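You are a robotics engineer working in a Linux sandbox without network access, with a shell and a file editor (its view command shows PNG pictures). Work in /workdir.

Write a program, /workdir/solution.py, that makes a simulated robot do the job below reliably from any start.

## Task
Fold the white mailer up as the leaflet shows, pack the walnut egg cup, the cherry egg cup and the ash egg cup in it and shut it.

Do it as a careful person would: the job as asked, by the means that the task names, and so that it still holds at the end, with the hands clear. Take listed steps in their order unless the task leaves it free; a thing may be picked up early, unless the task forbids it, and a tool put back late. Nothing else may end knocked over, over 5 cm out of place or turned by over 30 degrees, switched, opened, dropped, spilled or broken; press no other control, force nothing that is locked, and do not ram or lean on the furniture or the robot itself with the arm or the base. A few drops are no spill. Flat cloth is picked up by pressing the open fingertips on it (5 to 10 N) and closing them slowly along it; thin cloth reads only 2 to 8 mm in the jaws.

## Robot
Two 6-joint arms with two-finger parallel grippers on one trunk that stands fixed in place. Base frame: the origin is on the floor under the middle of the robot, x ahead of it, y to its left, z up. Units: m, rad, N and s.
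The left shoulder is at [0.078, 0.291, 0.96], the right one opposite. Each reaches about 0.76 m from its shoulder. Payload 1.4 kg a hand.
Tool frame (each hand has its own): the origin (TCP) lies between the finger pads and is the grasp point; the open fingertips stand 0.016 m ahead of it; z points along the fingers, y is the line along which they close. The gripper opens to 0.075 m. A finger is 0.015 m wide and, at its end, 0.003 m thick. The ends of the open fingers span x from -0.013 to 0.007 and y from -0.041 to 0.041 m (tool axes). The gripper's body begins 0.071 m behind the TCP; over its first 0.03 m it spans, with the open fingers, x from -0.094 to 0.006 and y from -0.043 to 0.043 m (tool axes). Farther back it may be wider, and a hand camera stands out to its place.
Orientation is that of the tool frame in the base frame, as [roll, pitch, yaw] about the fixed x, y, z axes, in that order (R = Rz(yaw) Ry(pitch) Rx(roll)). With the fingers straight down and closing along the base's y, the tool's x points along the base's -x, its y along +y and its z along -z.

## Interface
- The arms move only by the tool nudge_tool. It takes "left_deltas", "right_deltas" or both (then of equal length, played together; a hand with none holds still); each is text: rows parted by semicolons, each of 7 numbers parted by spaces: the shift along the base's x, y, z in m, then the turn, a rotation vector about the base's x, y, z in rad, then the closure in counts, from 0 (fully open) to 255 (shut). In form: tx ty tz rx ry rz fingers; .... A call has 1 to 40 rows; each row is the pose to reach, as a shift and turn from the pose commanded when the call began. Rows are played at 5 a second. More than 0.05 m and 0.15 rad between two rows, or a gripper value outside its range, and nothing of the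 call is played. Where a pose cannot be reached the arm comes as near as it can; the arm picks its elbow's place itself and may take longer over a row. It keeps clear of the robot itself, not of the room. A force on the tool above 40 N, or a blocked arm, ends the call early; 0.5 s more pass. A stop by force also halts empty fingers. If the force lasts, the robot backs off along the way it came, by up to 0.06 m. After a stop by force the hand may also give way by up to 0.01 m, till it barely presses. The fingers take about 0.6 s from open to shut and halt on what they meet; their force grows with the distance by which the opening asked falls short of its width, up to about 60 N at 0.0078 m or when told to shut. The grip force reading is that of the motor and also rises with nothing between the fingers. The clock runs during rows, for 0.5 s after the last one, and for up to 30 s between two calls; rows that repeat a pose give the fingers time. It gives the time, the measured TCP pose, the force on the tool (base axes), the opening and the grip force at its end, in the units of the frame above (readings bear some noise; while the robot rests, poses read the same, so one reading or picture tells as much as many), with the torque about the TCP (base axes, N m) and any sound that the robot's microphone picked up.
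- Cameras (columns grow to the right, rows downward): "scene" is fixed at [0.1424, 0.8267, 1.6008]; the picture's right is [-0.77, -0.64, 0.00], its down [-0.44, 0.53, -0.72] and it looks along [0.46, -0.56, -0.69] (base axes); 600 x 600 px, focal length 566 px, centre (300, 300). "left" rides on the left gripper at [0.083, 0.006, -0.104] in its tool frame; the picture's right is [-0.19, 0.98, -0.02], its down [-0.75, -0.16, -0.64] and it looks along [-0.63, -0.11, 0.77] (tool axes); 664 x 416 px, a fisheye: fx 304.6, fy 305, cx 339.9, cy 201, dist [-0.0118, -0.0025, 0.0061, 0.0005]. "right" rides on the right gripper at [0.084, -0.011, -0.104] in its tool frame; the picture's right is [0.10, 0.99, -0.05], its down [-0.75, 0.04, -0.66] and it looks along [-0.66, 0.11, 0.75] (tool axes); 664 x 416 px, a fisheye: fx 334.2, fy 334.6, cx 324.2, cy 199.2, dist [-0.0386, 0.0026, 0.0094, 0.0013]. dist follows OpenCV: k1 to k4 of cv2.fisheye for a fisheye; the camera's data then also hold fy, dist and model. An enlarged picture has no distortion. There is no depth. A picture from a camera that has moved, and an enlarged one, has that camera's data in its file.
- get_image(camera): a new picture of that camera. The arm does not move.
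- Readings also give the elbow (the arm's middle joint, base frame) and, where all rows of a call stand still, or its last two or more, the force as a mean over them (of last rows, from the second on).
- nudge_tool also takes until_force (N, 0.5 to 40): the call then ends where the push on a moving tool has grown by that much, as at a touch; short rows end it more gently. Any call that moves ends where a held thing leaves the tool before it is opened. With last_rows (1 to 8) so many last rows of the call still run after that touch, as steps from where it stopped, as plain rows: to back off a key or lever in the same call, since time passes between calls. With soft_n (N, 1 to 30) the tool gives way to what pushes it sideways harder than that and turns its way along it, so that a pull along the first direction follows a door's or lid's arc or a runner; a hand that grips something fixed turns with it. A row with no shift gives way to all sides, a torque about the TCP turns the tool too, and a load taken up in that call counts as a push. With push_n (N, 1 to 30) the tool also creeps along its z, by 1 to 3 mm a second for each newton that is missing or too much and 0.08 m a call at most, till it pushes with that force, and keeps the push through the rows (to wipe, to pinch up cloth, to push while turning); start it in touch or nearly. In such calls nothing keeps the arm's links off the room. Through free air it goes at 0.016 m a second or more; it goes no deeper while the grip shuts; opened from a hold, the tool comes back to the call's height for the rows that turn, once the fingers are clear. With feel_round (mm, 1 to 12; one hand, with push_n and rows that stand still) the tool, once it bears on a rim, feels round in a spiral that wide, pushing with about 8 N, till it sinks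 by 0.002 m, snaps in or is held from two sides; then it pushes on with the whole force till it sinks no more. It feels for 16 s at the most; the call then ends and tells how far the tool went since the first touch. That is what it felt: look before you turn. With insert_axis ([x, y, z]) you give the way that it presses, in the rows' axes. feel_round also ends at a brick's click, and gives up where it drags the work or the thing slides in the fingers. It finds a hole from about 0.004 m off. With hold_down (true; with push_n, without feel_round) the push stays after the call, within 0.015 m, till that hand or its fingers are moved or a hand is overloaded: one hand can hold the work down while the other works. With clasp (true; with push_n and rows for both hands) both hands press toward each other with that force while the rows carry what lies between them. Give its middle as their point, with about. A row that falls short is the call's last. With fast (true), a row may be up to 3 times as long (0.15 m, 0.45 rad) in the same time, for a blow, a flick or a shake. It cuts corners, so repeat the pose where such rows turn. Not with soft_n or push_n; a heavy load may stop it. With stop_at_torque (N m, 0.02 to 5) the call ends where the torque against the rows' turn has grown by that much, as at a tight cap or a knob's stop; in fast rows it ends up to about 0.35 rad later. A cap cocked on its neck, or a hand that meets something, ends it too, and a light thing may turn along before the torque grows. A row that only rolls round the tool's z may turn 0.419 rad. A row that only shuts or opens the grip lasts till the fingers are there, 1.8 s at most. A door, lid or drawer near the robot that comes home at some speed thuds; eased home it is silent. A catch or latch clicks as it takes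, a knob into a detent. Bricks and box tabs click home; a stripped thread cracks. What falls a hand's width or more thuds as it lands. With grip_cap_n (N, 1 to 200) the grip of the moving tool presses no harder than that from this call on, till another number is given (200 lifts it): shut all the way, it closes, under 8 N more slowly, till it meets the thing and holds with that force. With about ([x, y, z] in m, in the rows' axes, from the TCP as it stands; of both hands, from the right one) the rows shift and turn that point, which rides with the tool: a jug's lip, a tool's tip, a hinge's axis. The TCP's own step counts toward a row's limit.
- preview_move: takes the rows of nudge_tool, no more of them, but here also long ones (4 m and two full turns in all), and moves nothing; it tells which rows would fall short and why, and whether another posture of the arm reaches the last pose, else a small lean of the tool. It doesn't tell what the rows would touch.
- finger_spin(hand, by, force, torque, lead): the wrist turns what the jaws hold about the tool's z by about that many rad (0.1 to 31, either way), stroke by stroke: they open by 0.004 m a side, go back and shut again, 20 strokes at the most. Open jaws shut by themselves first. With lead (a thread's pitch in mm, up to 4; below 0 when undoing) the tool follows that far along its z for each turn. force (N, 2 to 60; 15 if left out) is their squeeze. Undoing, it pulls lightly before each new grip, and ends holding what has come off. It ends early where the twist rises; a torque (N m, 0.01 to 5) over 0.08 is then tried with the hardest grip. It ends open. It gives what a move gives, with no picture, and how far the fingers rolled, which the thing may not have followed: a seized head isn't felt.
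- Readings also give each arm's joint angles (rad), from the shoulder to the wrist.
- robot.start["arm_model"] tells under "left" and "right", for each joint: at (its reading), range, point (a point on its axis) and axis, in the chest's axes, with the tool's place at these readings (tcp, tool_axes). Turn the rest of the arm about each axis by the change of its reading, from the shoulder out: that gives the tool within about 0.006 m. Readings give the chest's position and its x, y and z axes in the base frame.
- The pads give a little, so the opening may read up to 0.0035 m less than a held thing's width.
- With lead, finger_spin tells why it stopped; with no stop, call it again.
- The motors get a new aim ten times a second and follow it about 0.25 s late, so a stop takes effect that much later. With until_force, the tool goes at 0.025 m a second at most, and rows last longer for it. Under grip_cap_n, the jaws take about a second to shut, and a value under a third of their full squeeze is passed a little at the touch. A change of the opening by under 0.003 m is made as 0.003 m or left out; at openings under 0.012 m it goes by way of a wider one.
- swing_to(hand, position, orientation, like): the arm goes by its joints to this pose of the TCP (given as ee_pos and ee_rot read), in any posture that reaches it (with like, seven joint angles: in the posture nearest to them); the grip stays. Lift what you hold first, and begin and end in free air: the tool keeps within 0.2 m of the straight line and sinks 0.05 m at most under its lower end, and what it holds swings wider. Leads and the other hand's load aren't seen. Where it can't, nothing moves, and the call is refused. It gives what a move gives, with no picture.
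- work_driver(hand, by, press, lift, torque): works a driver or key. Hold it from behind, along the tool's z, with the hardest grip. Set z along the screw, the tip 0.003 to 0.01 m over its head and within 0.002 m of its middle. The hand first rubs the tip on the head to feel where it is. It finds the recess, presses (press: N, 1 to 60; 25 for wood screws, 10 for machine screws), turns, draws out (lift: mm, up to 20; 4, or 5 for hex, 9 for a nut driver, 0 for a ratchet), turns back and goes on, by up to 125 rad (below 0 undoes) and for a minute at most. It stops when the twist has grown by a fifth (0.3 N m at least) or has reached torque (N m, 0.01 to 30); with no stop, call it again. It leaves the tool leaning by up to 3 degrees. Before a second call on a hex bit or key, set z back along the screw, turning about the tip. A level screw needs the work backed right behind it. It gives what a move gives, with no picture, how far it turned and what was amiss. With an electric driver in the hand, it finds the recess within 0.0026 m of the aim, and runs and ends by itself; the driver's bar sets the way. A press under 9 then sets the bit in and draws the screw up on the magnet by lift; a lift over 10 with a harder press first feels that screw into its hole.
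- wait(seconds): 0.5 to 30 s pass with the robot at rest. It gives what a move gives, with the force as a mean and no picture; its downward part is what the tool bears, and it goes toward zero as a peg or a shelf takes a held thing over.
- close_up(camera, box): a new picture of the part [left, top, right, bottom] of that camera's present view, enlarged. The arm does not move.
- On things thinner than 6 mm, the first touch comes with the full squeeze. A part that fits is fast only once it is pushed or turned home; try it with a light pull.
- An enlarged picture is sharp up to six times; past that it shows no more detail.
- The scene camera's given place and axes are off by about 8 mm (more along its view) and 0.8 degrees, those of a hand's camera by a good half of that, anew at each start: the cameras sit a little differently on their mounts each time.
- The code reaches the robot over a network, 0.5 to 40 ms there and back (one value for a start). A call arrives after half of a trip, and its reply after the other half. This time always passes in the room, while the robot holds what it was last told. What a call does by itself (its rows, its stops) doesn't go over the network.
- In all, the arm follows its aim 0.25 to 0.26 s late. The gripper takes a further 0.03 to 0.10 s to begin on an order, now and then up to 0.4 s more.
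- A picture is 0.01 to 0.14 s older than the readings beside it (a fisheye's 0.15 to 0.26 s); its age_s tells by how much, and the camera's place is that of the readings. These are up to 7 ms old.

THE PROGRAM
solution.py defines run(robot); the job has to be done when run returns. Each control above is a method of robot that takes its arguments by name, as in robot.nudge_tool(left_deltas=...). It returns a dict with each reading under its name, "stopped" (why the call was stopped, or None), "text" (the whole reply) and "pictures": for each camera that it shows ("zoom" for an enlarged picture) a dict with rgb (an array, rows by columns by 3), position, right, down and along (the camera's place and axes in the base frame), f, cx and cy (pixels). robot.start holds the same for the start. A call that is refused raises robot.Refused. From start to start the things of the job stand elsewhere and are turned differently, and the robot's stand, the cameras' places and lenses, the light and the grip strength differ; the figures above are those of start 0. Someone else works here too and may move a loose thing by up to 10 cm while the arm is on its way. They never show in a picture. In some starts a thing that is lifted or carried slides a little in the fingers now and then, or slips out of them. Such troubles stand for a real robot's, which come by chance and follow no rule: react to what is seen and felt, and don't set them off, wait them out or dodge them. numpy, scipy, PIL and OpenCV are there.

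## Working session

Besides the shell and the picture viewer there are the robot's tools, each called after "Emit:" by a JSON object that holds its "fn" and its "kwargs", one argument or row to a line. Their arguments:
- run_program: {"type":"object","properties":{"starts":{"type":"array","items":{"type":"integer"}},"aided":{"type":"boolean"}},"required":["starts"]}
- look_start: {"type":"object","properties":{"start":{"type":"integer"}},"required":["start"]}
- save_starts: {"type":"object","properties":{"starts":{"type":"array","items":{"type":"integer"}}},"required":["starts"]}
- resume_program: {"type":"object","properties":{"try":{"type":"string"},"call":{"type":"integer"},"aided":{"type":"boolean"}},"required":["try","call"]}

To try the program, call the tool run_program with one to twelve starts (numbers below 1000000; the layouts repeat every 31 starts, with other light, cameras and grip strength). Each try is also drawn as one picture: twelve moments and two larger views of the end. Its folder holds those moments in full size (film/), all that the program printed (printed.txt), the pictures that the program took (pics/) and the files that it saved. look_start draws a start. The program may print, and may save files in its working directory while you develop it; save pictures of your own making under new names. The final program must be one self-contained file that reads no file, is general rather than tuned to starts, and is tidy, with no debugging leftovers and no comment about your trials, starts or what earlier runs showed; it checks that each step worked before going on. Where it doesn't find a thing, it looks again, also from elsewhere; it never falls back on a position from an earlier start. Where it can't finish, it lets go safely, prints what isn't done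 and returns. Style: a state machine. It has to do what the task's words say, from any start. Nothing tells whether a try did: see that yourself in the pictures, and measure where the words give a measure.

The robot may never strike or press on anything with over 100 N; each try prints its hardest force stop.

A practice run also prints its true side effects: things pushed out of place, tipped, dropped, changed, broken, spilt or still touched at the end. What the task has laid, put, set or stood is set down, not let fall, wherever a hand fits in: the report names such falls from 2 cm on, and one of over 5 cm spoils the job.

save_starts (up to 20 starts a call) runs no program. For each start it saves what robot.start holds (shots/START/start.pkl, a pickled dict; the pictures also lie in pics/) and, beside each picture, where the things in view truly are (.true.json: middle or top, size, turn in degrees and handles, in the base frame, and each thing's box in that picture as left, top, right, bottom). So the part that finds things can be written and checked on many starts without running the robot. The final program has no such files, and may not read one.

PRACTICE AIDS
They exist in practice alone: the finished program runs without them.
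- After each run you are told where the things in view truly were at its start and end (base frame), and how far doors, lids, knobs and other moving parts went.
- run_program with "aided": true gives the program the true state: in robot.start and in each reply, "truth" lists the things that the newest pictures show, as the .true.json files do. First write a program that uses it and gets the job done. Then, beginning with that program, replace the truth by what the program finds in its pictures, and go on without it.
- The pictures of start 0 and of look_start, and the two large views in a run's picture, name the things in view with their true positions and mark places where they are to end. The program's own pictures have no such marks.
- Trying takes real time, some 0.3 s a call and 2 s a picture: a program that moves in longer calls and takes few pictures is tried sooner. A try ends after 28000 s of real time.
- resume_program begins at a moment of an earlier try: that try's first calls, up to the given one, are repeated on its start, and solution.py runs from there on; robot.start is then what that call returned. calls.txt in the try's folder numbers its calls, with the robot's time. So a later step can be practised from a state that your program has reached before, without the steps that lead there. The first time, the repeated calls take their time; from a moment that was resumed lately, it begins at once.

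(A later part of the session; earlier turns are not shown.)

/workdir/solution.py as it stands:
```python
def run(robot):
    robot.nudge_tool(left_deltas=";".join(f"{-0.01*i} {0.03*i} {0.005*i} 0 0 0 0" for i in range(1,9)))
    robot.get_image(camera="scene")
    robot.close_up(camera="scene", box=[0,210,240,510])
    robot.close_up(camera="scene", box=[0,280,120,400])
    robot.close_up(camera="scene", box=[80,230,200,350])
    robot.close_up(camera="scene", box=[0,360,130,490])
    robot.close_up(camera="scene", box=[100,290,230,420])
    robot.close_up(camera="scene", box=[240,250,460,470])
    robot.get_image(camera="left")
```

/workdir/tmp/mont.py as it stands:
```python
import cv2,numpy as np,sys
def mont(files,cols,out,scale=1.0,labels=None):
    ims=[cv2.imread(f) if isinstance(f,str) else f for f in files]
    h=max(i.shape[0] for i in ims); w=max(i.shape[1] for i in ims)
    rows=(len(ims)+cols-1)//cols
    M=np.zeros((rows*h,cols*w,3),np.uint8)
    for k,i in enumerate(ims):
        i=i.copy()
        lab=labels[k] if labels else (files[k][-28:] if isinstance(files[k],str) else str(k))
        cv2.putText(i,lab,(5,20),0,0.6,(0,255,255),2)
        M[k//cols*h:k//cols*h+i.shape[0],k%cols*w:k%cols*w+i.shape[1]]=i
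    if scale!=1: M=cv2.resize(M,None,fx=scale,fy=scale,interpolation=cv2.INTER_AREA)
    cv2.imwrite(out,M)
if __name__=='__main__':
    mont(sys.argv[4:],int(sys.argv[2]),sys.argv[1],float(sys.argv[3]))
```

View /workdir/runs/002_start0/film.png

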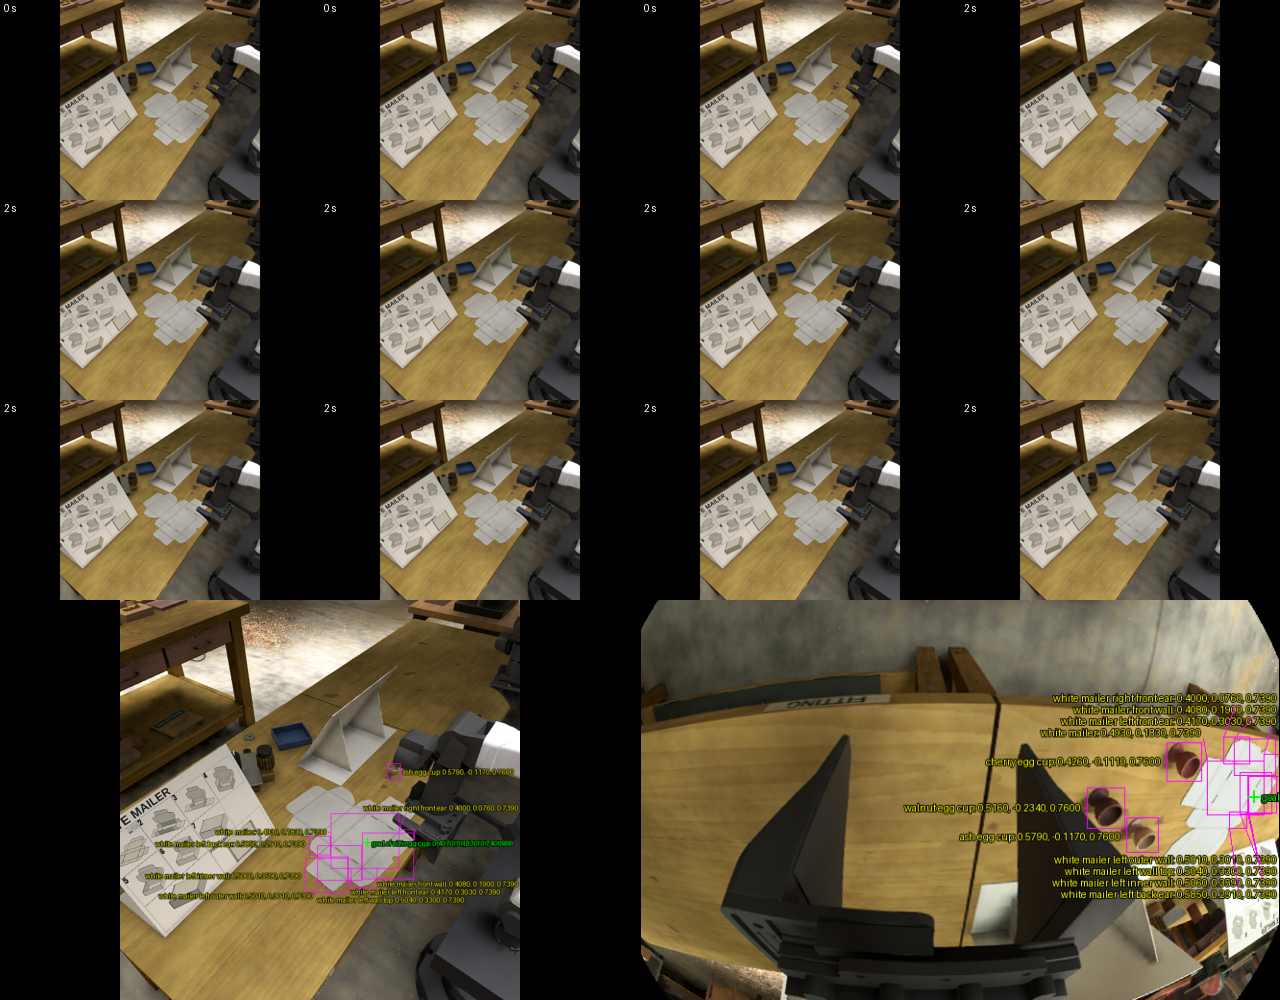

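```bash
cd /workdir; python3 tmp/mont.py tmp/m.png 3 1 runs/002_start0/pics/00[3-8]_zoom.png
```

```text
(no output)
```

View /workdir/tmp/m.png

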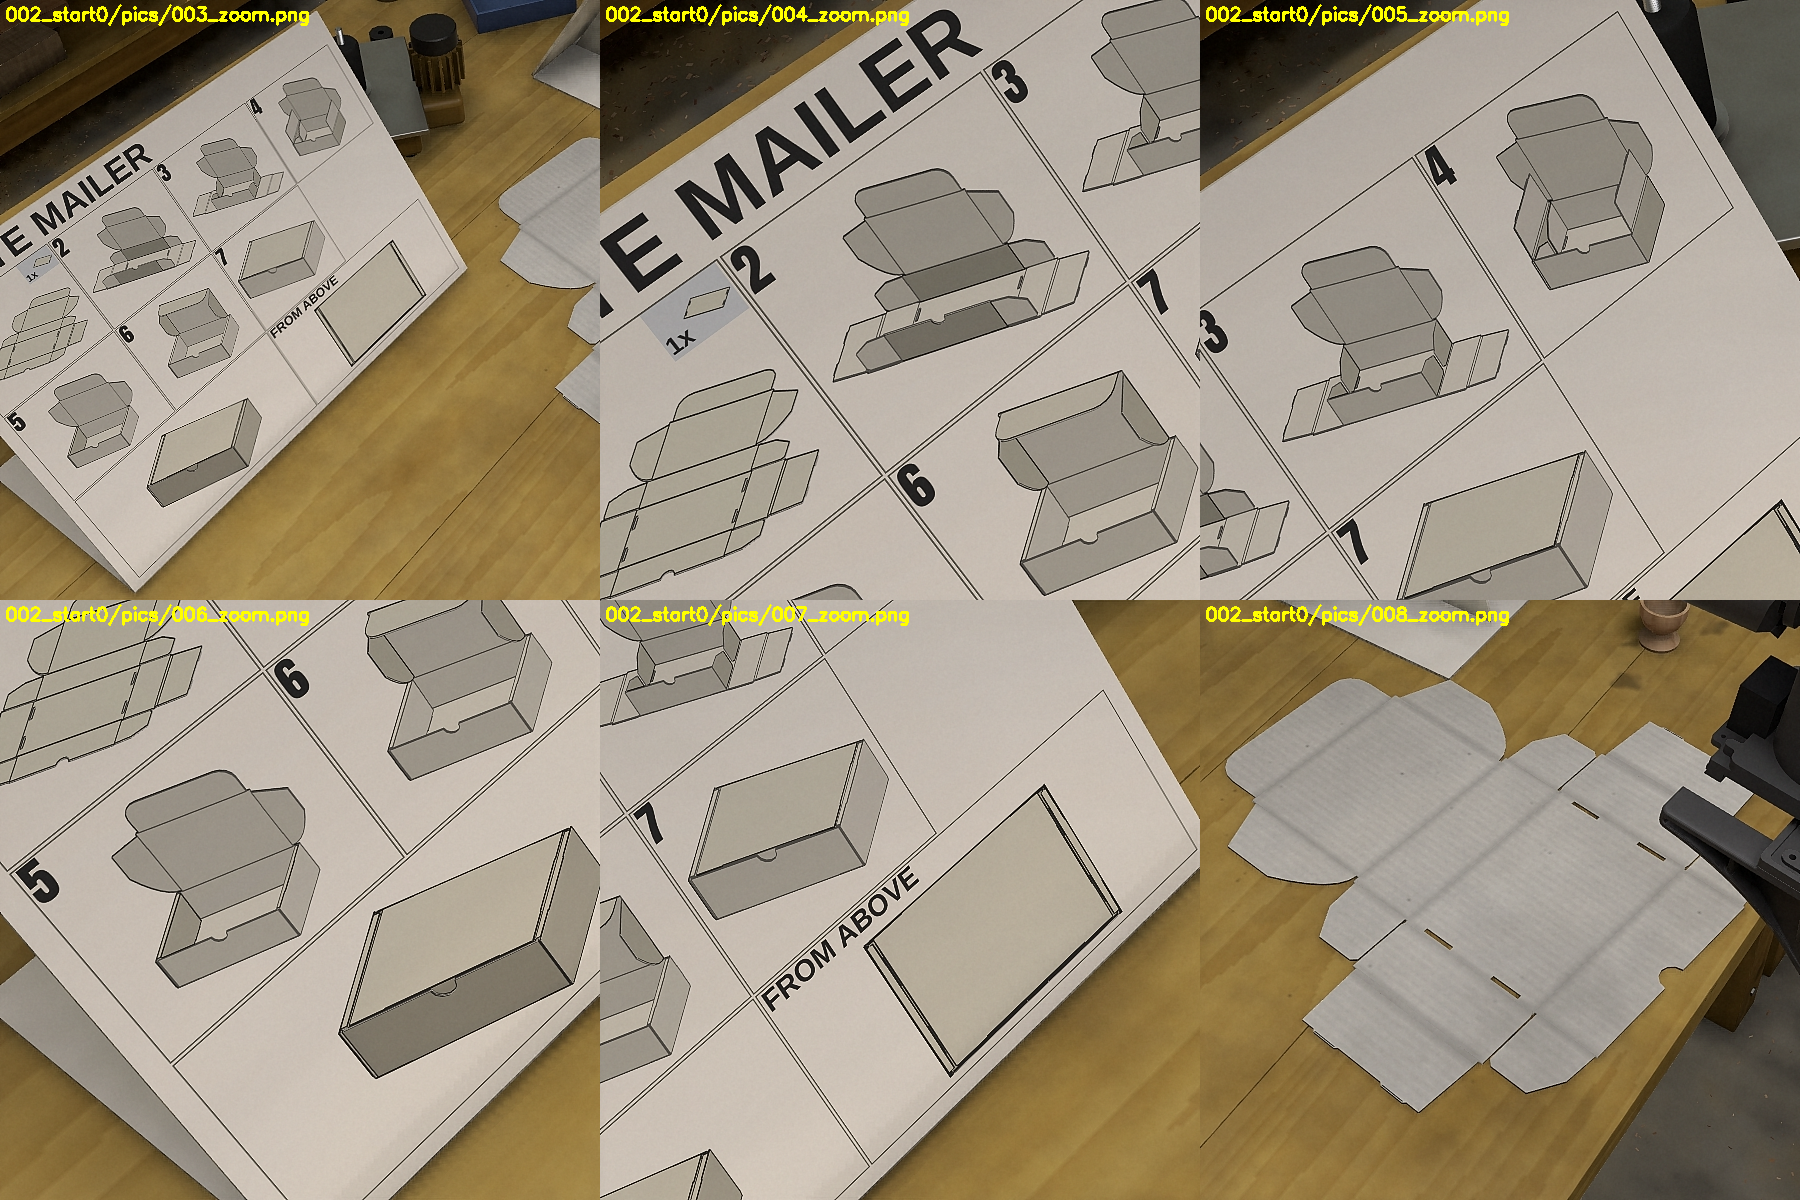

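```bash
cd /workdir; which gcc g++ cc clang; pip list 2>/dev/null | head -40; mkdir -p dev
cat > dev/kin.py <<'E'
import numpy as np
from scipy.spatial.transform import Rotation as Rot


def rotvec(v):
    v = np.asarray(v, float)
    a = np.sqrt(v @ v)
    if a < 1e-12:
        return np.eye(3)
    x, y, z = v / a
    k = np.array([[0, -z, y], [z, 0, -x], [-y, x, 0]])
    return np.eye(3) + np.sin(a) * k + (1 - np.cos(a)) * k @ k


def logrot(r):
    return Rot.from_matrix(r).as_rotvec()


def pose(p=(0, 0, 0), r=None):
    t = np.eye(4)
    t[:3, 3] = p
    if r is not None:
        t[:3, :3] = r
    return t


def unit(v):
    v = np.asarray(v, float)
    return v / np.linalg.norm(v)


def axes_zy(z, y):
    z = unit(z)
    x = unit(np.cross(y, z))
    return np.column_stack([x, np.cross(z, x), z])


def axes_zx(z, x):
    z = unit(z)
    y = unit(np.cross(z, x))
    return np.column_stack([np.cross(y, z), y, z])


class Chain:
    JOINTS = [0, 1, 3, 4, 5, 6]

    def __init__(self, start, side):
        m = start["arm_model"][side]
        chest = pose(start["chest position"], np.array(start["chest axes"]).T)
        j = self.JOINTS
        self.at = np.array(m["at"])[j]
        self.limits = np.array(m["range"])[j]
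        self.points = np.array(m["point"])[j] @ chest[:3, :3].T + chest[:3, 3]
        self.axes = np.array([unit(a) for a in np.array(m["axis"])[j] @ chest[:3, :3].T])
        self.tool = chest @ pose(m["tcp"], Rot.from_matrix(np.array(m["tool_axes"]).T).as_matrix())

    def forward(self, q):
        t = np.eye(4)
        points, axes = [], []
        for p, a, d in zip(self.points, self.axes, q - self.at):
            points.append(t[:3, :3] @ p + t[:3, 3])
            axes.append(t[:3, :3] @ a)
            r = rotvec(a * d)
            t = t @ pose(p - r @ p, r)
        t = t @ self.tool
        points, axes = np.array(points), np.array(axes)
        jac = np.vstack([np.cross(axes, t[:3, 3] - points).T, axes.T])
        return t, jac, points

    def inverse(self, goal, q, margin=0.03, steps=40):
        q = np.array(q, float)
        w = np.array([1, 1, 1, .2, .2, .2])
        for _ in range(steps):
            t, jac, _ = self.forward(q)
            e = np.r_[goal[:3, 3] - t[:3, 3], logrot(goal[:3, :3] @ t[:3, :3].T)] * w
            if e @ e < 1e-9:
                break
            jw = jac * w[:, None]
            step = np.linalg.solve(jw.T @ jw + 1e-4 * np.eye(6), jw.T @ e)
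            q = np.clip(q + step * min(1, 0.4 / np.abs(step).max()), self.limits[:, 0] + margin, self.limits[:, 1] - margin)
        return q, float(np.sqrt(e @ e))
E
python3 - <<'E'
import sys; sys.path.insert(0,'/workdir/dev')
from kin import *
import pickle
np.set_printoptions(precision=4,suppress=True)
d=pickle.load(open('/workdir/shots/0/start.pkl','rb'))
for side in ['left','right']:
  c=Chain(d,side)
  for s in [0,5,13]:
    e=pickle.load(open(f'/workdir/shots/{s}/start.pkl','rb'))
    q=np.array(e[side+'_joint angles'])[c.JOINTS]
    t=c.forward(q)[0]
    print(t[:3,3]-e[side+'_ee_pos'], logrot(t[:3,:3]@Rot.from_euler('xyz',e[side+'_ee_rot']).as_matrix().T))
for s in range(16):
    e=pickle.load(open(f'/workdir/shots/{s}/start.pkl','rb'))
    p=e['pictures']['scene']; print(s,p['position'],p['along'],p['f'],end=' | ')
    for side in ['left','right']:
        R=Rot.from_euler('xyz',e[side+'_ee_rot']).as_matrix(); p=e['pictures'][side]
        print(R.T@(p['position']-e[side+'_ee_pos']),(R.T@p['along']).round(2),p['f'],end=' ')
    print()
E
```

```text
[ 0.0001 -0.0002 -0.    ] [-0.0011 -0.0001 -0.0007]
[ 0.0006  0.0001 -0.0006] [ 0.0005  0.0009 -0.0015]
[-0.0004  0.0004 -0.0002] [-0.0004  0.0008 -0.0015]
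[ 0.0002 -0.0002 -0.0001] [-0.0002  0.0008 -0.0005]
[ 0.0001  0.0001 -0.    ] [-0.0003  0.0015 -0.0006]
[ 0.0001  0.     -0.0002] [0.0003 0.0005 0.0004]
0 [0.1424 0.8267 1.6008] [ 0.4628 -0.5578 -0.689 ] 565.5 | [ 0.0826  0.0064 -0.1045] [-0.63 -0.11  0.77] 304.6 [ 0.0838 -0.0111 -0.1027] [-0.66  0.1   0.75] 334.2 
1 [-0.0905  1.6008  2.0407] [ 0.3372 -0.6976 -0.6322] 824.2 | [ 0.0834  0.0068 -0.1055] [-0.6  -0.09  0.8 ] 323.5 [ 0.0779 -0.0112 -0.103 ] [-0.68  0.03  0.74] 318.1 
2 [-0.041   0.7417  1.6825] [ 0.5294 -0.4252 -0.7341] 426.7 | [ 0.08    0.0129 -0.1067] [-0.58 -0.08  0.81] 333.9 [ 0.0858 -0.0068 -0.1035] [-0.64  0.08  0.76] 327.6 
3 [0.0129 0.8326 1.7014] [ 0.4737 -0.4299 -0.7686] 696.4 | [ 0.0808  0.0011 -0.1075] [-0.67 -0.11  0.74] 343.6 [ 0.0765 -0.0089 -0.1017] [-0.67  0.01  0.75] 329.1 
4 [0.062  0.7702 1.6638] [ 0.4361 -0.5218 -0.7332] 515.3 | [ 0.0836  0.0102 -0.1067] [-0.57  0.01  0.82] 318.5 [ 0.0792 -0.0125 -0.1065] [-0.61  0.1   0.78] 321.2 
5 [0.0635 1.1192 1.4165] [ 0.3408 -0.7543 -0.5611] 591.7 | [ 0.0741  0.012  -0.1019] [-0.67 -0.01  0.74] 321.0 [ 0.0825 -0.0142 -0.1069] [-0.66  0.02  0.75] 301.2 
6 [-0.0993  0.8613  1.5311] [ 0.5128 -0.5332 -0.6728] 446.5 | [ 0.0794  0.0068 -0.106 ] [-0.54 -0.05  0.84] 346.3 [ 0.0787 -0.0095 -0.1024] [-0.62  0.1   0.78] 359.0 
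7 [-0.2215  1.0018  2.3167] [ 0.3553 -0.4509 -0.8188] 824.2 | [ 0.0788  0.0099 -0.1022] [-0.64 -0.04  0.77] 319.4 [ 0.0828 -0.0118 -0.1038] [-0.66  0.12  0.74] 314.8 
8 [0.116  0.9905 1.6243] [ 0.3797 -0.5778 -0.7225] 580.2 | [ 0.0821  0.0103 -0.1067] [-0.64 -0.04  0.77] 347.3 [ 0.0835 -0.0055 -0.1068] [-0.58  0.05  0.81] 329.6 
9 [0.1891 0.8472 1.5454] [ 0.3657 -0.6193 -0.6948] 555.8 | [ 0.0769  0.0099 -0.104 ] [-0.61  0.    0.8 ] 334.1 [ 0.081  -0.0022 -0.1018] [-0.62  0.05  0.79] 333.0 
10 [-0.0252  1.2311  1.6935] [ 0.3618 -0.7125 -0.6012] 700.0 | [ 0.0877  0.0033 -0.1066] [-0.54 -0.07  0.84] 302.8 [ 0.0809 -0.0087 -0.1029] [-0.68  0.03  0.74] 321.6 
11 [-0.6373  1.3882  1.7715] [ 0.5753 -0.6443 -0.5039] 824.2 | [ 0.084   0.0024 -0.1042] [-0.64 -0.13  0.75] 320.8 [ 0.0794 -0.0106 -0.1058] [-0.57 -0.    0.82] 315.7 
12 [-0.3315  1.4827  1.8214] [ 0.4579 -0.704  -0.5428] 824.2 | [ 0.0802  0.0016 -0.1055] [-0.62 -0.11  0.77] 327.6 [ 0.0881 -0.0142 -0.1073] [-0.57 -0.    0.83] 320.8 
13 [-0.2397  0.8768  2.3065] [ 0.3972 -0.4369 -0.807 ] 824.2 | [ 0.0782  0.0099 -0.1062] [-0.62 -0.13  0.78] 348.5 [ 0.0828 -0.0041 -0.102 ] [-0.54  0.12  0.83] 335.1 
14 [-0.2641  1.5494  1.7931] [ 0.4269 -0.7501 -0.5051] 824.2 | [ 0.0841  0.0136 -0.105 ] [-0.54 -0.04  0.84] 321.2 [ 0.0827 -0.0094 -0.1025] [-0.55  0.06  0.83] 356.4 
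15 [0.2061 0.9354 1.5481] [ 0.3164 -0.6644 -0.6771] 543.8 | [ 0.0815  0.011  -0.1029] [-0.64  0.    0.77] 329.0 [ 0.0761 -0.0109 -0.1009] [-0.65  0.11  0.75] 316.9 which: no gcc in (/usr/local/sbin:/usr/local/bin:/usr/sbin:/usr/bin:/sbin:/bin)
which: no g++ in (/usr/local/sbin:/usr/local/bin:/usr/sbin:/usr/bin:/sbin:/bin)
which: no cc in (/usr/local/sbin:/usr/local/bin:/usr/sbin:/usr/bin:/sbin:/bin)
which: no clang in (/usr/local/sbin:/usr/local/bin:/usr/sbin:/usr/bin:/sbin:/bin)
```

```bash
cd /workdir; cat > dev/exp_base.py <<'E'
import pickle, time
np.set_printoptions(precision=4, suppress=True, linewidth=200)
DOWN = np.diag([-1., 1, -1])

def between(a, b, s):
    return pose(a[:3, 3] + s * (b[:3, 3] - a[:3, 3]), rotvec(s * logrot(b[:3, :3] @ a[:3, :3].T)) @ a[:3, :3])

class Rig:
    def __init__(self, robot):
        self.robot = robot
        self.r = robot.start
        self.cmd = {s: self.read(s) for s in ("left", "right")}
        self.grip = {"left": 0, "right": 0}
        self.log = []
        self.truth = {}
        self.note(robot.start, 'start')
    def note(self, r, kind):
        if "left_ee_pos" in r:
            self.r = r
        for t in r.get("truth", []) or []:
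            self.truth[t["name"].replace("white mailer ", "")] = t
        self.log.append((kind, {k: v for k, v in r.items() if k != "pictures"}, {s: self.cmd[s].copy() for s in self.cmd}))
        return r
    def read(self, s):
        return pose(self.r[s + "_ee_pos"], Rot.from_euler("xyz", self.r[s + "_ee_rot"]).as_matrix())
    def play(self, rows, **kw):
        n = max(len(v) for v in rows.values())
        for i in range(0, n, 40):
            args = {}
            last = {}
            for s, v in rows.items():
                v = (v + [v[-1]] * n)[:n][i:i + 40]
                c = self.cmd[s]
                args[s + "_deltas"] = ";".join(" ".join(f"{x:.5f}" for x in [*(t[:3, 3] - c[:3, 3]), *logrot(t[:3, :3] @ c[:3, :3].T)]) + f" {int(g)}" for t, g in v)
                last[s] = v[-1]
            r = self.robot.nudge_tool(**args, **kw)
            self.r = r
            for s in last:
                self.cmd[s], self.grip[s] = last[s]
                if r["stopped"]:
                    self.cmd[s] = self.read(s)
            self.note(r, 'nudge')
            if r["stopped"]:
                print("STOPPED", r["stopped"])
                break
        return r
    def path(self, s, poses, grip=None, step=0.02, turn=0.1):
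        out = []
        c = self.cmd[s]
        g = self.grip[s] if grip is None else grip
        for t in poses:
            n = int(np.ceil(max(np.linalg.norm(t[:3, 3] - c[:3, 3]) / step, np.linalg.norm(logrot(t[:3, :3] @ c[:3, :3].T)) / turn, 1)))
            out += [(between(c, t, (i + 1) / n), g) for i in range(n)]
            c = t
        return out
    def go(self, s, *poses, grip=None, step=0.02, turn=0.1, **kw):
        return self.play({s: self.path(s, poses, grip, step, turn)}, **kw)
    def swing(self, s, t, **kw):
        r = self.robot.swing_to(hand=s, position=t[:3, 3].tolist(), orientation=Rot.from_matrix(t[:3, :3]).as_euler("xyz").tolist(), **kw)
        self.cmd[s] = t
        return self.note(r, 'swing')
    def image(self, cam):
        return self.note(self.robot.get_image(camera=cam), 'image')["pictures"][cam]
    def zoom(self, p, radius):
        c = self.scene if hasattr(self, 'scene') else self.robot.start["pictures"]["scene"]
        d = np.asarray(p) - c["position"]
        z = d @ c["along"]
        u, v, h = c["cx"] + c["f"] * (d @ c["right"]) / z, c["cy"] + c["f"] * (d @ c["down"]) / z, c["f"] * radius / z
        u, v = np.clip([u, v], h, 600 - h)
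        return self.note(self.robot.close_up(camera="scene", box=[int(u - h), int(v - h), int(u + h), int(v + h)]), 'zoom')["pictures"]["zoom"]
    def show(self, s, tag=""):
        t = self.read(s); c = self.cmd[s]
        print(f"[{len(self.log)-1}] {tag} {s} p={t[:3,3]} err={(t[:3,3]-c[:3,3])*1000} rot={np.degrees(logrot(t[:3,:3]@c[:3,:3].T)).round(1)} F={self.r[s+'_contact_force']} T={self.r[s+'_ft_torque']} o={self.r[s+'_opening']}")
    def angles(self):
        tr = {t["name"].replace("white mailer ", ""): t for t in self.log[-1][1].get("truth", [])}
        m = tr.get("white mailer")
        print("   truth", m and (m["centre"], m["yaw"], m["tilt"]), " ".join("".join(w[0] for w in n.split()) + f"={t['now']:.0f}" for n, t in tr.items() if "now" in t))
    def save(self):
        pickle.dump(self.log, open("log.pkl", "wb"))

def run(robot):
    rig = Rig(robot)
    try:
        experiment(rig)
    finally:
        rig.save()
E
cat > dev/e1.py <<'E'
def experiment(g):
    c = g.robot.start["pictures"]["scene"]
    p = np.array([0.42, 0.28, 0.86])
    view = unit(p - c["position"])
    side = unit(np.cross(view, [0, 0, 1]))
    z = np.cross(view, side)
    print(view, side, z)
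    z2 = unit(side * -1 + z * 0.6)
    for k, (R, grip) in enumerate([(axes_zx(z, -view), 0), (axes_zx(z, -view), 255), (axes_zx(z, side), 255), (axes_zx(z, view), 255), (axes_zx(z, view), 0)]):
        try:
            r = g.swing("left", pose(p, R))
            if k == 0: print(r["text"], r.keys())
            r = g.go("left", pose(p, R), grip=grip)
            if k == 0: print(r["text"], r.keys())
            g.show("left")
            g.zoom(p - R[:, 2] * 0.06, 0.12)
        except g.robot.Refused as e:
            print("refused", e)
    g.swing("left", pose([0.45, 0.22, 0.80], DOWN))
    g.go("left", pose([0.45, 0.22, 0.80], DOWN), grip=255)
    g.show("left")
    g.image("left")
    for z in np.arange(0.77, 0.73, -0.004):
        g.go("left", pose([0.45, 0.22, z], DOWN))
        g.show("left"); 
    g.angles()
    g.image("left")
    g.zoom([0.45, 0.22, 0.76], 0.1)
    g.go("left", pose([0.45, 0.22, 0.80], DOWN))
    g.show("left")
    r = g.go("left", pose([0.45, 0.22, 0.72], DOWN), step=0.004, until_force=5)
    print(r["text"])
    g.show("left")
    g.go("left", g.cmd["left"])
    g.show("left")
    g.go("left", pose([0.45, 0.22, 0.80], DOWN))
    g.show("left")
E
cat > mk.sh <<'E'
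#!/bin/bash
cd /workdir; cat dev/kin.py dev/exp_base.py "$@" > solution.py
E
chmod +x mk.sh; ./mk.sh dev/e1.py
```

```text
(no output)
```

Emit:
{"fn": "run_program", "kwargs": {
  "starts": [0],
  "aided": true
}}

```text
start 0: the program ran to its end; ended at 17 s after 25 calls; force stops 0; side effects: none; picture: runs/003_start0/film.png
truly, at the start (base frame, m): white mailer middle [0.493, 0.183, 0.739], turned -94.0 degrees; walnut egg cup middle [0.516, -0.234, 0.76], turned 70.0 degrees; white mailer inside top [0.497, 0.183, 0.74], turned -94.0 degrees; cherry egg cup middle [0.426, -0.111, 0.76], turned -14.0 degrees; ash egg cup middle [0.579, -0.117, 0.76], turned -13.0 degrees; white mailer front wall middle [0.408, 0.19, 0.739], turned to 0.0 degrees (shut 90.0, open 0.0); white mailer right front ear middle [0.4, 0.076, 0.739], turned to -0.0 degrees (shut 90.0, open 0.0); white mailer left front ear middle [0.417, 0.303, 0.739], turned to -0.0 degrees (shut 90.0, open 0.0); white mailer right outer wall middle [0.484, 0.066, 0.739], turned to 0.0 degrees (shut 90.0, open 0.0); white mailer right wall top middle [0.482, 0.036, 0.739], turned to 0.0 degrees (shut 90.0, open 0.0); white mailer right inner wall middle [0.48, 0.008, 0.739], turned to 0.0 degrees (shut 90.0, open 0.0); white mailer left outer wall middle [0.501, 0.301, 0.739], turned to 0.0 degrees (shut 90.0, open 0.0); white mailer left wall top middle [0.504, 0.33, 0.739], turned to 0.0 degrees (shut 90.0, open 0.0); white mailer back wall middle [0.578, 0.177, 0.739], turned to -0.0 degrees (shut 90.0, open 0.0); white mailer right back ear middle [0.568, 0.063, 0.739], turned to 0.0 degrees (shut 90.0, open 0.0); white mailer left inner wall middle [0.506, 0.359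, 0.739], turned to 0.0 degrees (shut 90.0, open 0.0)
truly, at the end (base frame, m): white mailer middle [0.493, 0.183, 0.739], turned -94.0 degrees; walnut egg cup middle [0.516, -0.234, 0.76], turned 70.0 degrees; white mailer inside top [0.497, 0.183, 0.74], turned -94.0 degrees; cherry egg cup middle [0.426, -0.111, 0.76], turned -14.0 degrees; ash egg cup middle [0.579, -0.117, 0.76], turned -13.0 degrees; white mailer front wall middle [0.408, 0.19, 0.739], turned to 0.0 degrees (shut 90.0, open 0.0); white mailer left front ear middle [0.417, 0.303, 0.739], turned to 0.0 degrees (shut 90.0, open 0.0); white mailer left outer wall middle [0.501, 0.301, 0.739], turned to 0.0 degrees (shut 90.0, open 0.0); white mailer left wall top middle [0.504, 0.33, 0.739], turned to -0.0 degrees (shut 90.0, open 0.0); white mailer back wall middle [0.578, 0.177, 0.739], turned to -0.0 degrees (shut 90.0, open 0.0); white mailer right front ear middle [0.4, 0.076, 0.739], turned to 0.0 degrees (shut 90.0, open 0.0); white mailer left inner wall middle [0.506, 0.359, 0.739], turned to -0.0 degrees (shut 90.0, open 0.0); white mailer left back ear middle [0.585, 0.291, 0.739], turned to 0.0 degrees (shut 90.0, open 0.0); white mailer right outer wall middle [0.484, 0.066, 0.739], turned to 0.0 degrees (shut 90.0, open 0.0); white mailer right wall top middle [0.482, 0.036, 0.739], turned to -0.0 degrees (shut 90.0, open 0.0); white mailer right back ear middle [0.568, 0.063, 0.739], turned to 0.0 degrees (shut 90.0, open 0.0)
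truly, parts that move: white mailer front wall turns from 90 (shut) to 0 (open) degrees: 0 at the start, 0 to 0 on the way, 0 at the end; white mailer right front ear turns from 90 (shut) to 0 (open) degrees: -0 at the start, -0 to -0 on the way, 0 at the end; white mailer left front ear turns from 90 (shut) to 0 (open) degrees: -0 at the start, -0 to -0 on the way, 0 at the end; white mailer right outer wall turns from 90 (shut) to 0 (open) degrees: 0 at the start, 0 to 0 on the way, 0 at the end; white mailer right wall top turns from 90 (shut) to 0 (open) degrees: 0 at the start, 0 to 0 on the way, -0 at the end; white mailer right inner wall turns from 90 (shut) to 0 (open) degrees: 0 at the start, 0 to 0 on the way, 0 at the end; white mailer left outer wall turns from 90 (shut) to 0 (open) degrees: 0 at the start, 0 to 0 on the way, 0 at the end; white mailer left wall top turns from 90 (shut) to 0 (open) degrees: 0 at the start, 0 to 0 on the way, -0 at the end
.5 0.1 2.8] rot=[ 0.  -0.3  0.1] F=[0.7, -0.7, 0.2] T=[0.01, 0.02, 0.01] o=0.0
[9]  left p=[0.4517 0.2196 0.7559] err=[ 1.7 -0.4  5.9] rot=[ 0.  -0.3  0.1] F=[-0.9, 0.1, 2.0] T=[0.0, -0.04, 0.03] o=0.0
[10]  left p=[0.4515 0.2204 0.7556] err=[1.5 0.4 9.6] rot=[ 0.  -0.3  0.1] F=[0.2, 1.2, 2.8] T=[0.02, 0.02, 0.02] o=0.0
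[11]  left p=[0.4515 0.2199 0.7555] err=[ 1.5 -0.1 13.5] rot=[ 0.  -0.3  0.1] F=[-1.9, 0.9, 4.8] T=[-0.01, 0.02, 0.02] o=0.0
[12]  left p=[0.4515 0.22   0.7555] err=[ 1.5  0.  17.5] rot=[ 0.  -0.3  0.1] F=[-1.6, 0.7, 7.2] T=[0.0, 0.01, 0.04] o=0.0
[13]  left p=[0.4515 0.2199 0.7553] err=[ 1.5 -0.1 21.3] rot=[ 0.  -0.3  0.1] F=[-1.8, 1.1, 9.2] T=[-0.02, 0.0, 0.0] o=0.0
[14]  left p=[0.4515 0.22   0.7553] err=[ 1.5  0.  25.3] rot=[ 0.  -0.3  0.1] F=[-2.3, 1.3, 9.8] T=[0.01, 0.0, 0.03] o=0.0
   truth ([0.493, 0.183, 0.739], -94.0, 0) fw=0 lfe=0 low=0 lwt=0 bw=-0 rfe=0 liw=0 lbe=0 row=-0 rwt=0 rbe=-0
[17]  left p=[0.4484 0.2202 0.7977] err=[-1.6  0.2 -2.3] rot=[0.1 0.3 0.1] F=[0.6, -0.1, 0.2] T=[0.0, 0.01, -0.03] o=0.0
STOPPED stopped in row 16 (left hand): the force on the tool changed by as much as was asked; the commanded pose now lies on the row's line, as far along as the tool got
t: 15.6
left_ee_pos: [0.45, 0.2206, 0.7569]
left_ee_rot: [3.14, -0.002, -3.14]
left_contact_force: [-0.4, 0.1, 0.7]
left_ft_torque: [-0.01, 0.0, 0.02]
left_opening: 0.0
left_grasp_force: 46.2
left_joint angles: [0.182, 0.89, 0.0, 1.459, 0.796, 1.571, 0.183]
left_elbow: [0.2811, 0.2591, 1.126]
right_ee_pos: [0.3339, -0.5152, 0.9484]
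right_ee_rot: [-3.13, 0.002, 3.142]
right_contact_force: [0.5, -0.5, 0.2]
right_ft_torque: [-0.02, -0.02, 0.03]
right_opening: 0.0751
right_grasp_force: 0.0
right_joint angles: [-0.59, 0.431, 0.0, 1.424, 1.279, 1.58, -0.592]
right_elbow: [0.1679, -0.3721, 1.2]
left joints allow a turn about the tool's z of: [2.269, -1.92]
chest position: [-0.0, 0.0001, 0.9599]
chest axes: [[1.0, 0.0, 0.0], [0.0, 1.0, 0.0], [0.0, 0.0, 1.0]]
stopped in row 16 (left hand): the force on the tool changed by as much as was asked; the commanded pose now lies on the row's line, as far along as the tool got
[18]  left p=[0.45   0.2206 0.7569] err=[0. 0. 0.] rot=[0. 0. 0.] F=[-0.4, 0.1, 0.7] T=[-0.01, 0.0, 0.02] o=0.0
[19]  left p=[0.4504 0.2205 0.7567] err=[ 0.4 -0.1 -0.2] rot=[-0.1 -0.1  0. ] F=[0.7, -0.5, -0.2] T=[-0.01, 0.02, 0.0] o=0.0
[20]  left p=[0.4477 0.22   0.7939] err=[-2.3  0.  -6.1] rot=[ 0.1  0.4 -0. ] F=[0.4, 0.3, 0.1] T=[0.0, 0.03, -0.02] o=0.0
```

```bash
cd /workdir; head -c 3500 runs/003_start0/printed.txt; ls runs/003_start0/pics; python3 tmp/mont.py tmp/m.png 3 1 runs/003_start0/pics/*zoom.png runs/003_start0/pics/0[0-9][1-9]_left.png
```

```text
[ 0.2887 -0.5685 -0.7704] [-0.8916 -0.4528  0.    ] [-0.3488  0.6869 -0.6376]
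refused it found no way there; nothing moved
refused it found no way there; nothing moved
refused it found no way there; nothing moved
refused it found no way there; nothing moved
refused it found no way there; nothing moved
[2]  left p=[0.4491 0.2208 0.7986] err=[-0.9  0.8 -1.4] rot=[0.1 0.2 0.2] F=[-0.8, -1.2, -0.4] T=[0.04, 0.02, 0.0] o=0.0
[4]  left p=[0.4519 0.2195 0.773 ] err=[ 1.9 -0.5  3. ] rot=[ 0.  -0.4  0.1] F=[0.4, 0.5, 1.6] T=[0.0, 0.02, 0.01] o=0.0
[5]  left p=[0.4514 0.2196 0.7686] err=[ 1.4 -0.4  2.6] rot=[ 0.  -0.3  0.1] F=[-0.7, 0.4, 0.5] T=[0.02, 0.0, 0.0] o=0.0
[6]  left p=[0.4511 0.2197 0.7657] err=[ 1.1 -0.3  3.7] rot=[ 0.  -0.3  0.1] F=[0.3, -0.3, 0.4] T=[0.0, 0.02, 0.01] o=0.0
[7]  left p=[0.4519 0.22   0.7607] err=[1.9 0.  2.7] rot=[ 0.  -0.3  0.1] F=[0.3, -0.6, 0.5] T=[-0.01, -0.03, 0.02] o=0.0
[8]  left p=[0.4515 0.2201 0.7568] err=[1.5 0.1 2.8] rot=[ 0.  -0.3  0.1] F=[0.7, -0.7, 0.2] T=[0.01, 0.02, 0.01] o=0.0
[9]  left p=[0.4517 0.2196 0.7559] err=[ 1.7 -0.4  5.9] rot=[ 0.  -0.3  0.1] F=[-0.9, 0.1, 2.0] T=[0.0, -0.04, 0.03] o=0.0
[10]  left p=[0.4515 0.2204 0.7556] err=[1.5 0.4 9.6] rot=[ 0.  -0.3  0.1] F=[0.2, 1.2, 2.8] T=[0.02, 0.02, 0.02] o=0.0
[11]  left p=[0.4515 0.2199 0.7555] err=[ 1.5 -0.1 13.5] rot=[ 0.  -0.3  0.1] F=[-1.9, 0.9, 4.8] T=[-0.01, 0.02, 0.02] o=0.0
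[12]  left p=[0.4515 0.22   0.7555] err=[ 1.5  0.  17.5] rot=[ 0.  -0.3  0.1] F=[-1.6, 0.7, 7.2] T=[0.0, 0.01, 0.04] o=0.0
[13]  left p=[0.4515 0.2199 0.7553] err=[ 1.5 -0.1 21.3] rot=[ 0.  -0.3  0.1] F=[-1.8, 1.1, 9.2] T=[-0.02, 0.0, 0.0] o=0.0
[14]  left p=[0.4515 0.22   0.7553] err=[ 1.5  0.  25.3] rot=[ 0.  -0.3  0.1] F=[-2.3, 1.3, 9.8] T=[0.01, 0.0, 0.03] o=0.0
   truth ([0.493, 0.183, 0.739], -94.0, 0) fw=0 lfe=0 low=0 lwt=0 bw=-0 rfe=0 liw=0 lbe=0 row=-0 rwt=0 rbe=-0
[17]  left p=[0.4484 0.2202 0.7977] err=[-1.6  0.2 -2.3] rot=[0.1 0.3 0.1] F=[0.6, -0.1, 0.2] T=[0.0, 0.01, -0.03] o=0.0
STOPPED stopped in row 16 (left hand): the force on the tool changed by as much as was asked; the commanded pose now lies on the row's line, as far along as the tool got
t: 15.6
left_ee_pos: [0.45, 0.2206, 0.7569]
left_ee_rot: [3.14, -0.002, -3.14]
left_contact_force: [-0.4, 0.1, 0.7]
left_ft_torque: [-0.01, 0.0, 0.02]
left_opening: 0.0
left_grasp_force: 46.2
left_joint angles: [0.182, 0.89, 0.0, 1.459, 0.796, 1.571, 0.183]
left_elbow: [0.2811, 0.2591, 1.126]
right_ee_pos: [0.3339, -0.5152, 0.9484]
right_ee_rot: [-3.13, 0.002, 3.142]
right_contact_force: [0.5, -0.5, 0.2]
right_ft_torque: [-0.02, -0.02, 0.03]
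right_opening: 0.0751
right_grasp_force: 0.0
right_joint angles: [-0.59, 0.431, 0.0, 1.424, 1.279, 1.58, -0.592]
right_elbow: [0.1679, -0.3721, 1.2]
left joints allow a turn about the tool's z of: [2.269, -1.92]
chest position: [-0.0, 0.0001, 0.9599]
chest axes: [[1.0, 0.0, 0.0], [0.0, 1.0, 0.0], [0.0, 0.0, 1.0]]
stopped in row 16 (left hand): the force on the tool changed by as much as was asked; the commanded pose now lies on the row's line, as far along as the tool got
[18]  left p=[0.45   0.2206 0.7569] err=[0. 0. 0.] rot=[0. 0. 0.] F=[-0.4, 0.1, 0.7] T=[-0.01, 0.0, 0.02] o=0.0
[19]  left p=[0.4504 0.2205 0.7567] err=[ 0.4 -0.1 -0.2] rot=[-0.1 -0.1  0. ] F=[0.7, -0.5, -0.2] T=[-0.01, 0.02, 0.0] o=0.0
[20]  left p=[0.4477 0.22   0.7939] err=[-2.3  0.  -6.1] rot=[ 0.1  0.4 -0. ] F=[0.4, 0.3, 0.1] T=[0.0, 0.03, -0.02] o=0.0
000_left.json
000_left.png
000_right.json
000_right.png
000_scene.json
000_scene.png
008_left.json
008_left.png
022_left.json
022_left.png
023_zoom.json
023_zoom.png
```

View /workdir/tmp/m.png

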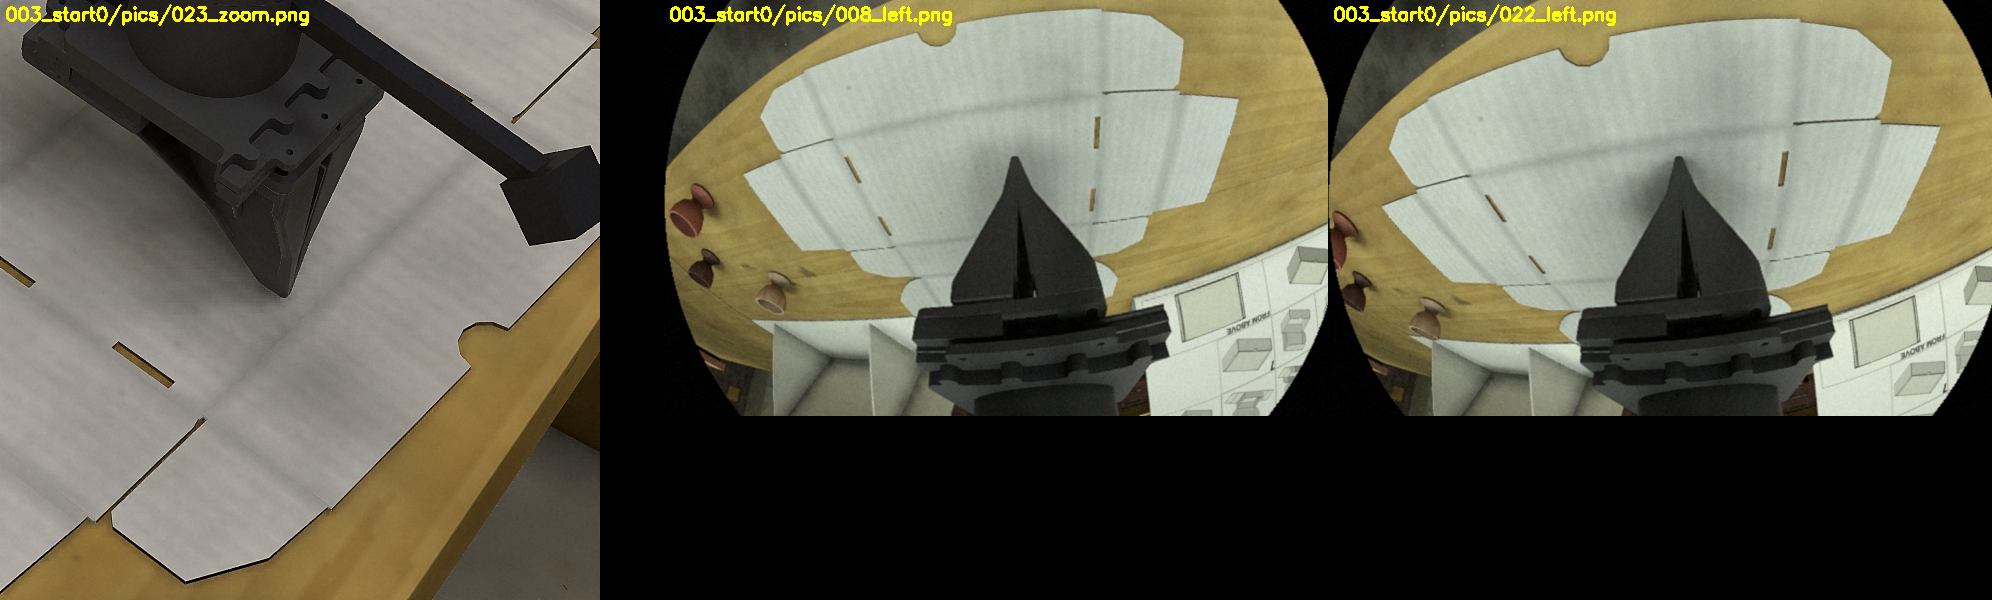

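```bash
cd /workdir; cat > dev/e2.py <<'E'
def experiment(g):
    c = g.robot.start["pictures"]["scene"]
    g.swing("left", pose([0.25, 0.55, 1.0], rotvec([0,0,0.8])@DOWN))
    g.image("scene")
    g.zoom([0.56,0.18,0.74],0.25)
    for p in [(0.43,0.30),(0.43,0.07),(0.55,0.32),(0.55,0.05),(0.68,0.25),(0.68,0.1),(0.42,0.19)]:
        g.zoom([*p,0.74],0.105)
    p = np.array([0.50, 0.42, 1.0])
    view = unit(p - c["position"])
    z = unit([0.75, 0.6, -0.1]); z = unit(z - view * (z @ view))
    view = unit(p - 0.04*z - c["position"]);  z = unit(z - view * (z @ view))
    R0 = axes_zx(z, view)
    print(view, z)
    g.swing("left", pose(p, R0))
    for k, (a, grip) in enumerate([(0, 0), (0, 255), (90, 255), (45,255), (-45,255), (-45,0),(-90, 0)]):
        try:
            R = rotvec(z * np.radians(a)) @ R0
            r = g.go("left", pose(p, R), pose(p, R), pose(p, R), grip=grip)
            g.show("left")
            g.zoom(p - R[:, 2] * 0.09 - R[:,0]*0.0, 0.15)
            g.zoom(p - R[:, 2] * 0.03- R[:,0]*0.02, 0.06)
        except g.robot.Refused as e:
            print("refused", e)
    g.image("scene")
E
./mk.sh dev/e2.py
```

```text
(no output)
```

Emit:
{"fn": "run_program", "kwargs": {
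  "starts": [0],
  "aided": true
}}

```text
start 0: the program ran to its end; ended at 20 s after 33 calls; force stops 0; side effects: none; picture: runs/004_start0/film.png
truly, at the start (base frame, m): white mailer middle [0.493, 0.183, 0.739], turned -94.0 degrees; walnut egg cup middle [0.516, -0.234, 0.76], turned 70.0 degrees; white mailer inside top [0.497, 0.183, 0.74], turned -94.0 degrees; cherry egg cup middle [0.426, -0.111, 0.76], turned -14.0 degrees; ash egg cup middle [0.579, -0.117, 0.76], turned -13.0 degrees; white mailer front wall middle [0.408, 0.19, 0.739], turned to 0.0 degrees (shut 90.0, open 0.0); white mailer right front ear middle [0.4, 0.076, 0.739], turned to -0.0 degrees (shut 90.0, open 0.0); white mailer left front ear middle [0.417, 0.303, 0.739], turned to -0.0 degrees (shut 90.0, open 0.0); white mailer right outer wall middle [0.484, 0.066, 0.739], turned to 0.0 degrees (shut 90.0, open 0.0); white mailer right wall top middle [0.482, 0.036, 0.739], turned to 0.0 degrees (shut 90.0, open 0.0); white mailer right inner wall middle [0.48, 0.008, 0.739], turned to 0.0 degrees (shut 90.0, open 0.0); white mailer left outer wall middle [0.501, 0.301, 0.739], turned to 0.0 degrees (shut 90.0, open 0.0); white mailer left wall top middle [0.504, 0.33, 0.739], turned to 0.0 degrees (shut 90.0, open 0.0); white mailer back wall middle [0.578, 0.177, 0.739], turned to -0.0 degrees (shut 90.0, open 0.0); white mailer right back ear middle [0.568, 0.063, 0.739], turned to 0.0 degrees (shut 90.0, open 0.0); white mailer left inner wall middle [0.506, 0.359, 0.739], turned to 0.0 degrees (shut 90.0, open 0.0)
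truly, at the end (base frame, m): white mailer middle [0.493, 0.183, 0.739], turned -94.0 degrees; walnut egg cup middle [0.516, -0.234, 0.76], turned 70.0 degrees; white mailer inside top [0.497, 0.183, 0.74], turned -94.0 degrees; cherry egg cup middle [0.426, -0.111, 0.76], turned -14.0 degrees; ash egg cup middle [0.579, -0.117, 0.76], turned -13.0 degrees; white mailer left inner wall middle [0.506, 0.359, 0.739], turned to 0.0 degrees (shut 90.0, open 0.0); white mailer left wall top middle [0.504, 0.33, 0.739], turned to 0.0 degrees (shut 90.0, open 0.0); white mailer left outer wall middle [0.501, 0.301, 0.739], turned to 0.0 degrees (shut 90.0, open 0.0); white mailer left front ear middle [0.417, 0.303, 0.739], turned to -0.0 degrees (shut 90.0, open 0.0); white mailer left back ear middle [0.585, 0.291, 0.739], turned to 0.0 degrees (shut 90.0, open 0.0); white mailer left lid wing middle [0.672, 0.273, 0.739], turned to 0.0 degrees (shut 90.0, open 0.0); white mailer front wall middle [0.408, 0.19, 0.739], turned to 0.0 degrees (shut 90.0, open 0.0); white mailer back wall middle [0.578, 0.177, 0.739], turned to -0.0 degrees (shut 90.0, open 0.0); mailer leaflet middle [0.805, 0.544, 0.871], turned -86.0 degrees; white mailer lid middle [0.662, 0.171, 0.739], turned to -0.0 degrees (shut 90.0, open 0.0)
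truly, parts that move: white mailer front wall turns from 90 (shut) to 0 (open) degrees: 0 at the start, 0 to 0 on the way, 0 at the end; white mailer right front ear turns from 90 (shut) to 0 (open) degrees: -0 at the start, -0 to -0 on the way, -0 at the end; white mailer left front ear turns from 90 (shut) to 0 (open) degrees: -0 at the start, -0 to -0 on the way, -0 at the end; white mailer right outer wall turns from 90 (shut) to 0 (open) degrees: 0 at the start, 0 to 0 on the way, 0 at the end; white mailer right wall top turns from 90 (shut) to 0 (open) degrees: 0 at the start, 0 to 0 on the way, 0 at the end; white mailer right inner wall turns from 90 (shut) to 0 (open) degrees: 0 at the start, 0 to 0 on the way, 0 at the end; white mailer left outer wall turns from 90 (shut) to 0 (open) degrees: 0 at the start, 0 to 0 on the way, 0 at the end; white mailer left wall top turns from 90 (shut) to 0 (open) degrees: 0 at the start, 0 to 0 on the way, 0 at the end
[ 0.4054 -0.5358 -0.7407] [ 0.7542  0.6539 -0.0602]
[12]  left p=[0.5018 0.421  0.9997] err=[ 1.8  1.  -0.3] rot=[-0.   0.4 -0.2] F=[0.4, 0.1, 0.5] T=[-0.04, -0.01, 0.0] o=0.0751
[15]  left p=[0.5001 0.4205 0.9988] err=[ 0.1  0.5 -1.2] rot=[ 0.   0.3 -0.2] F=[-0.7, 1.1, -0.2] T=[-0.02, -0.01, 0.01] o=0.0
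[18]  left p=[0.4994 0.4199 0.9997] err=[-0.6 -0.1 -0.3] rot=[-0.   0.1 -0. ] F=[-0.5, -0.3, -0.9] T=[-0.03, -0.04, 0.04] o=0.0
[21]  left p=[0.5009 0.4199 0.9988] err=[ 0.9 -0.1 -1.2] rot=[0.2 0.5 0.1] F=[0.1, -1.2, 0.0] T=[0.04, 0.03, 0.0] o=0.0
[24]  left p=[0.5007 0.4194 1.0018] err=[ 0.7 -0.6  1.8] rot=[0.3 0.2 0.1] F=[0.1, 0.2, 0.9] T=[0.01, 0.04, -0.01] o=0.0
[27]  left p=[0.501  0.4194 1.002 ] err=[ 1.  -0.6  2. ] rot=[ 0.1 -0.4  0.1] F=[0.8, -0.4, 1.0] T=[0.04, 0.0, 0.05] o=0.0751
[30]  left p=[0.5003 0.4217 1.0017] err=[0.3 1.7 1.7] rot=[13.   9.8 -1. ] F=[0.4, 0.2, 0.1] T=[0.02, 0.02, 0.0] o=0.0751
```

```bash
cd /workdir; python3 - <<'E'
import sys; sys.path.insert(0,'tmp')
from mont import *
fs=[f'runs/004_start0/pics/0{i}_zoom.png' for i in (13,16,19,14,17,20)]
ims=[(255*(cv2.imread(f)/255.)**0.5).astype(np.uint8) for f in fs]
mont(ims,3,'tmp/m.png')
E
cat runs/004_start0/pics/020_zoom.json
```

```text
{"position": [0.1424, 0.8267, 1.6008], "right": [-0.7696, -0.6386, 0.0], "down": [-0.4399, 0.5302, -0.7248], "along": [0.4628, -0.5578, -0.689], "f": 1608.1, "cx": 153.6, "cy": 187.7, "age_s": 0.02}[ WARN:0@0.040] global loadsave.cpp:275 findDecoder imread_('runs/004_start0/pics/019_zoom.png'): can't open/read file: check file path/integrity
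Traceback (most recent call last):
  File "<stdin>", line 4, in <module>
TypeError: unsupported operand type(s) for /: 'NoneType' and 'float'
```

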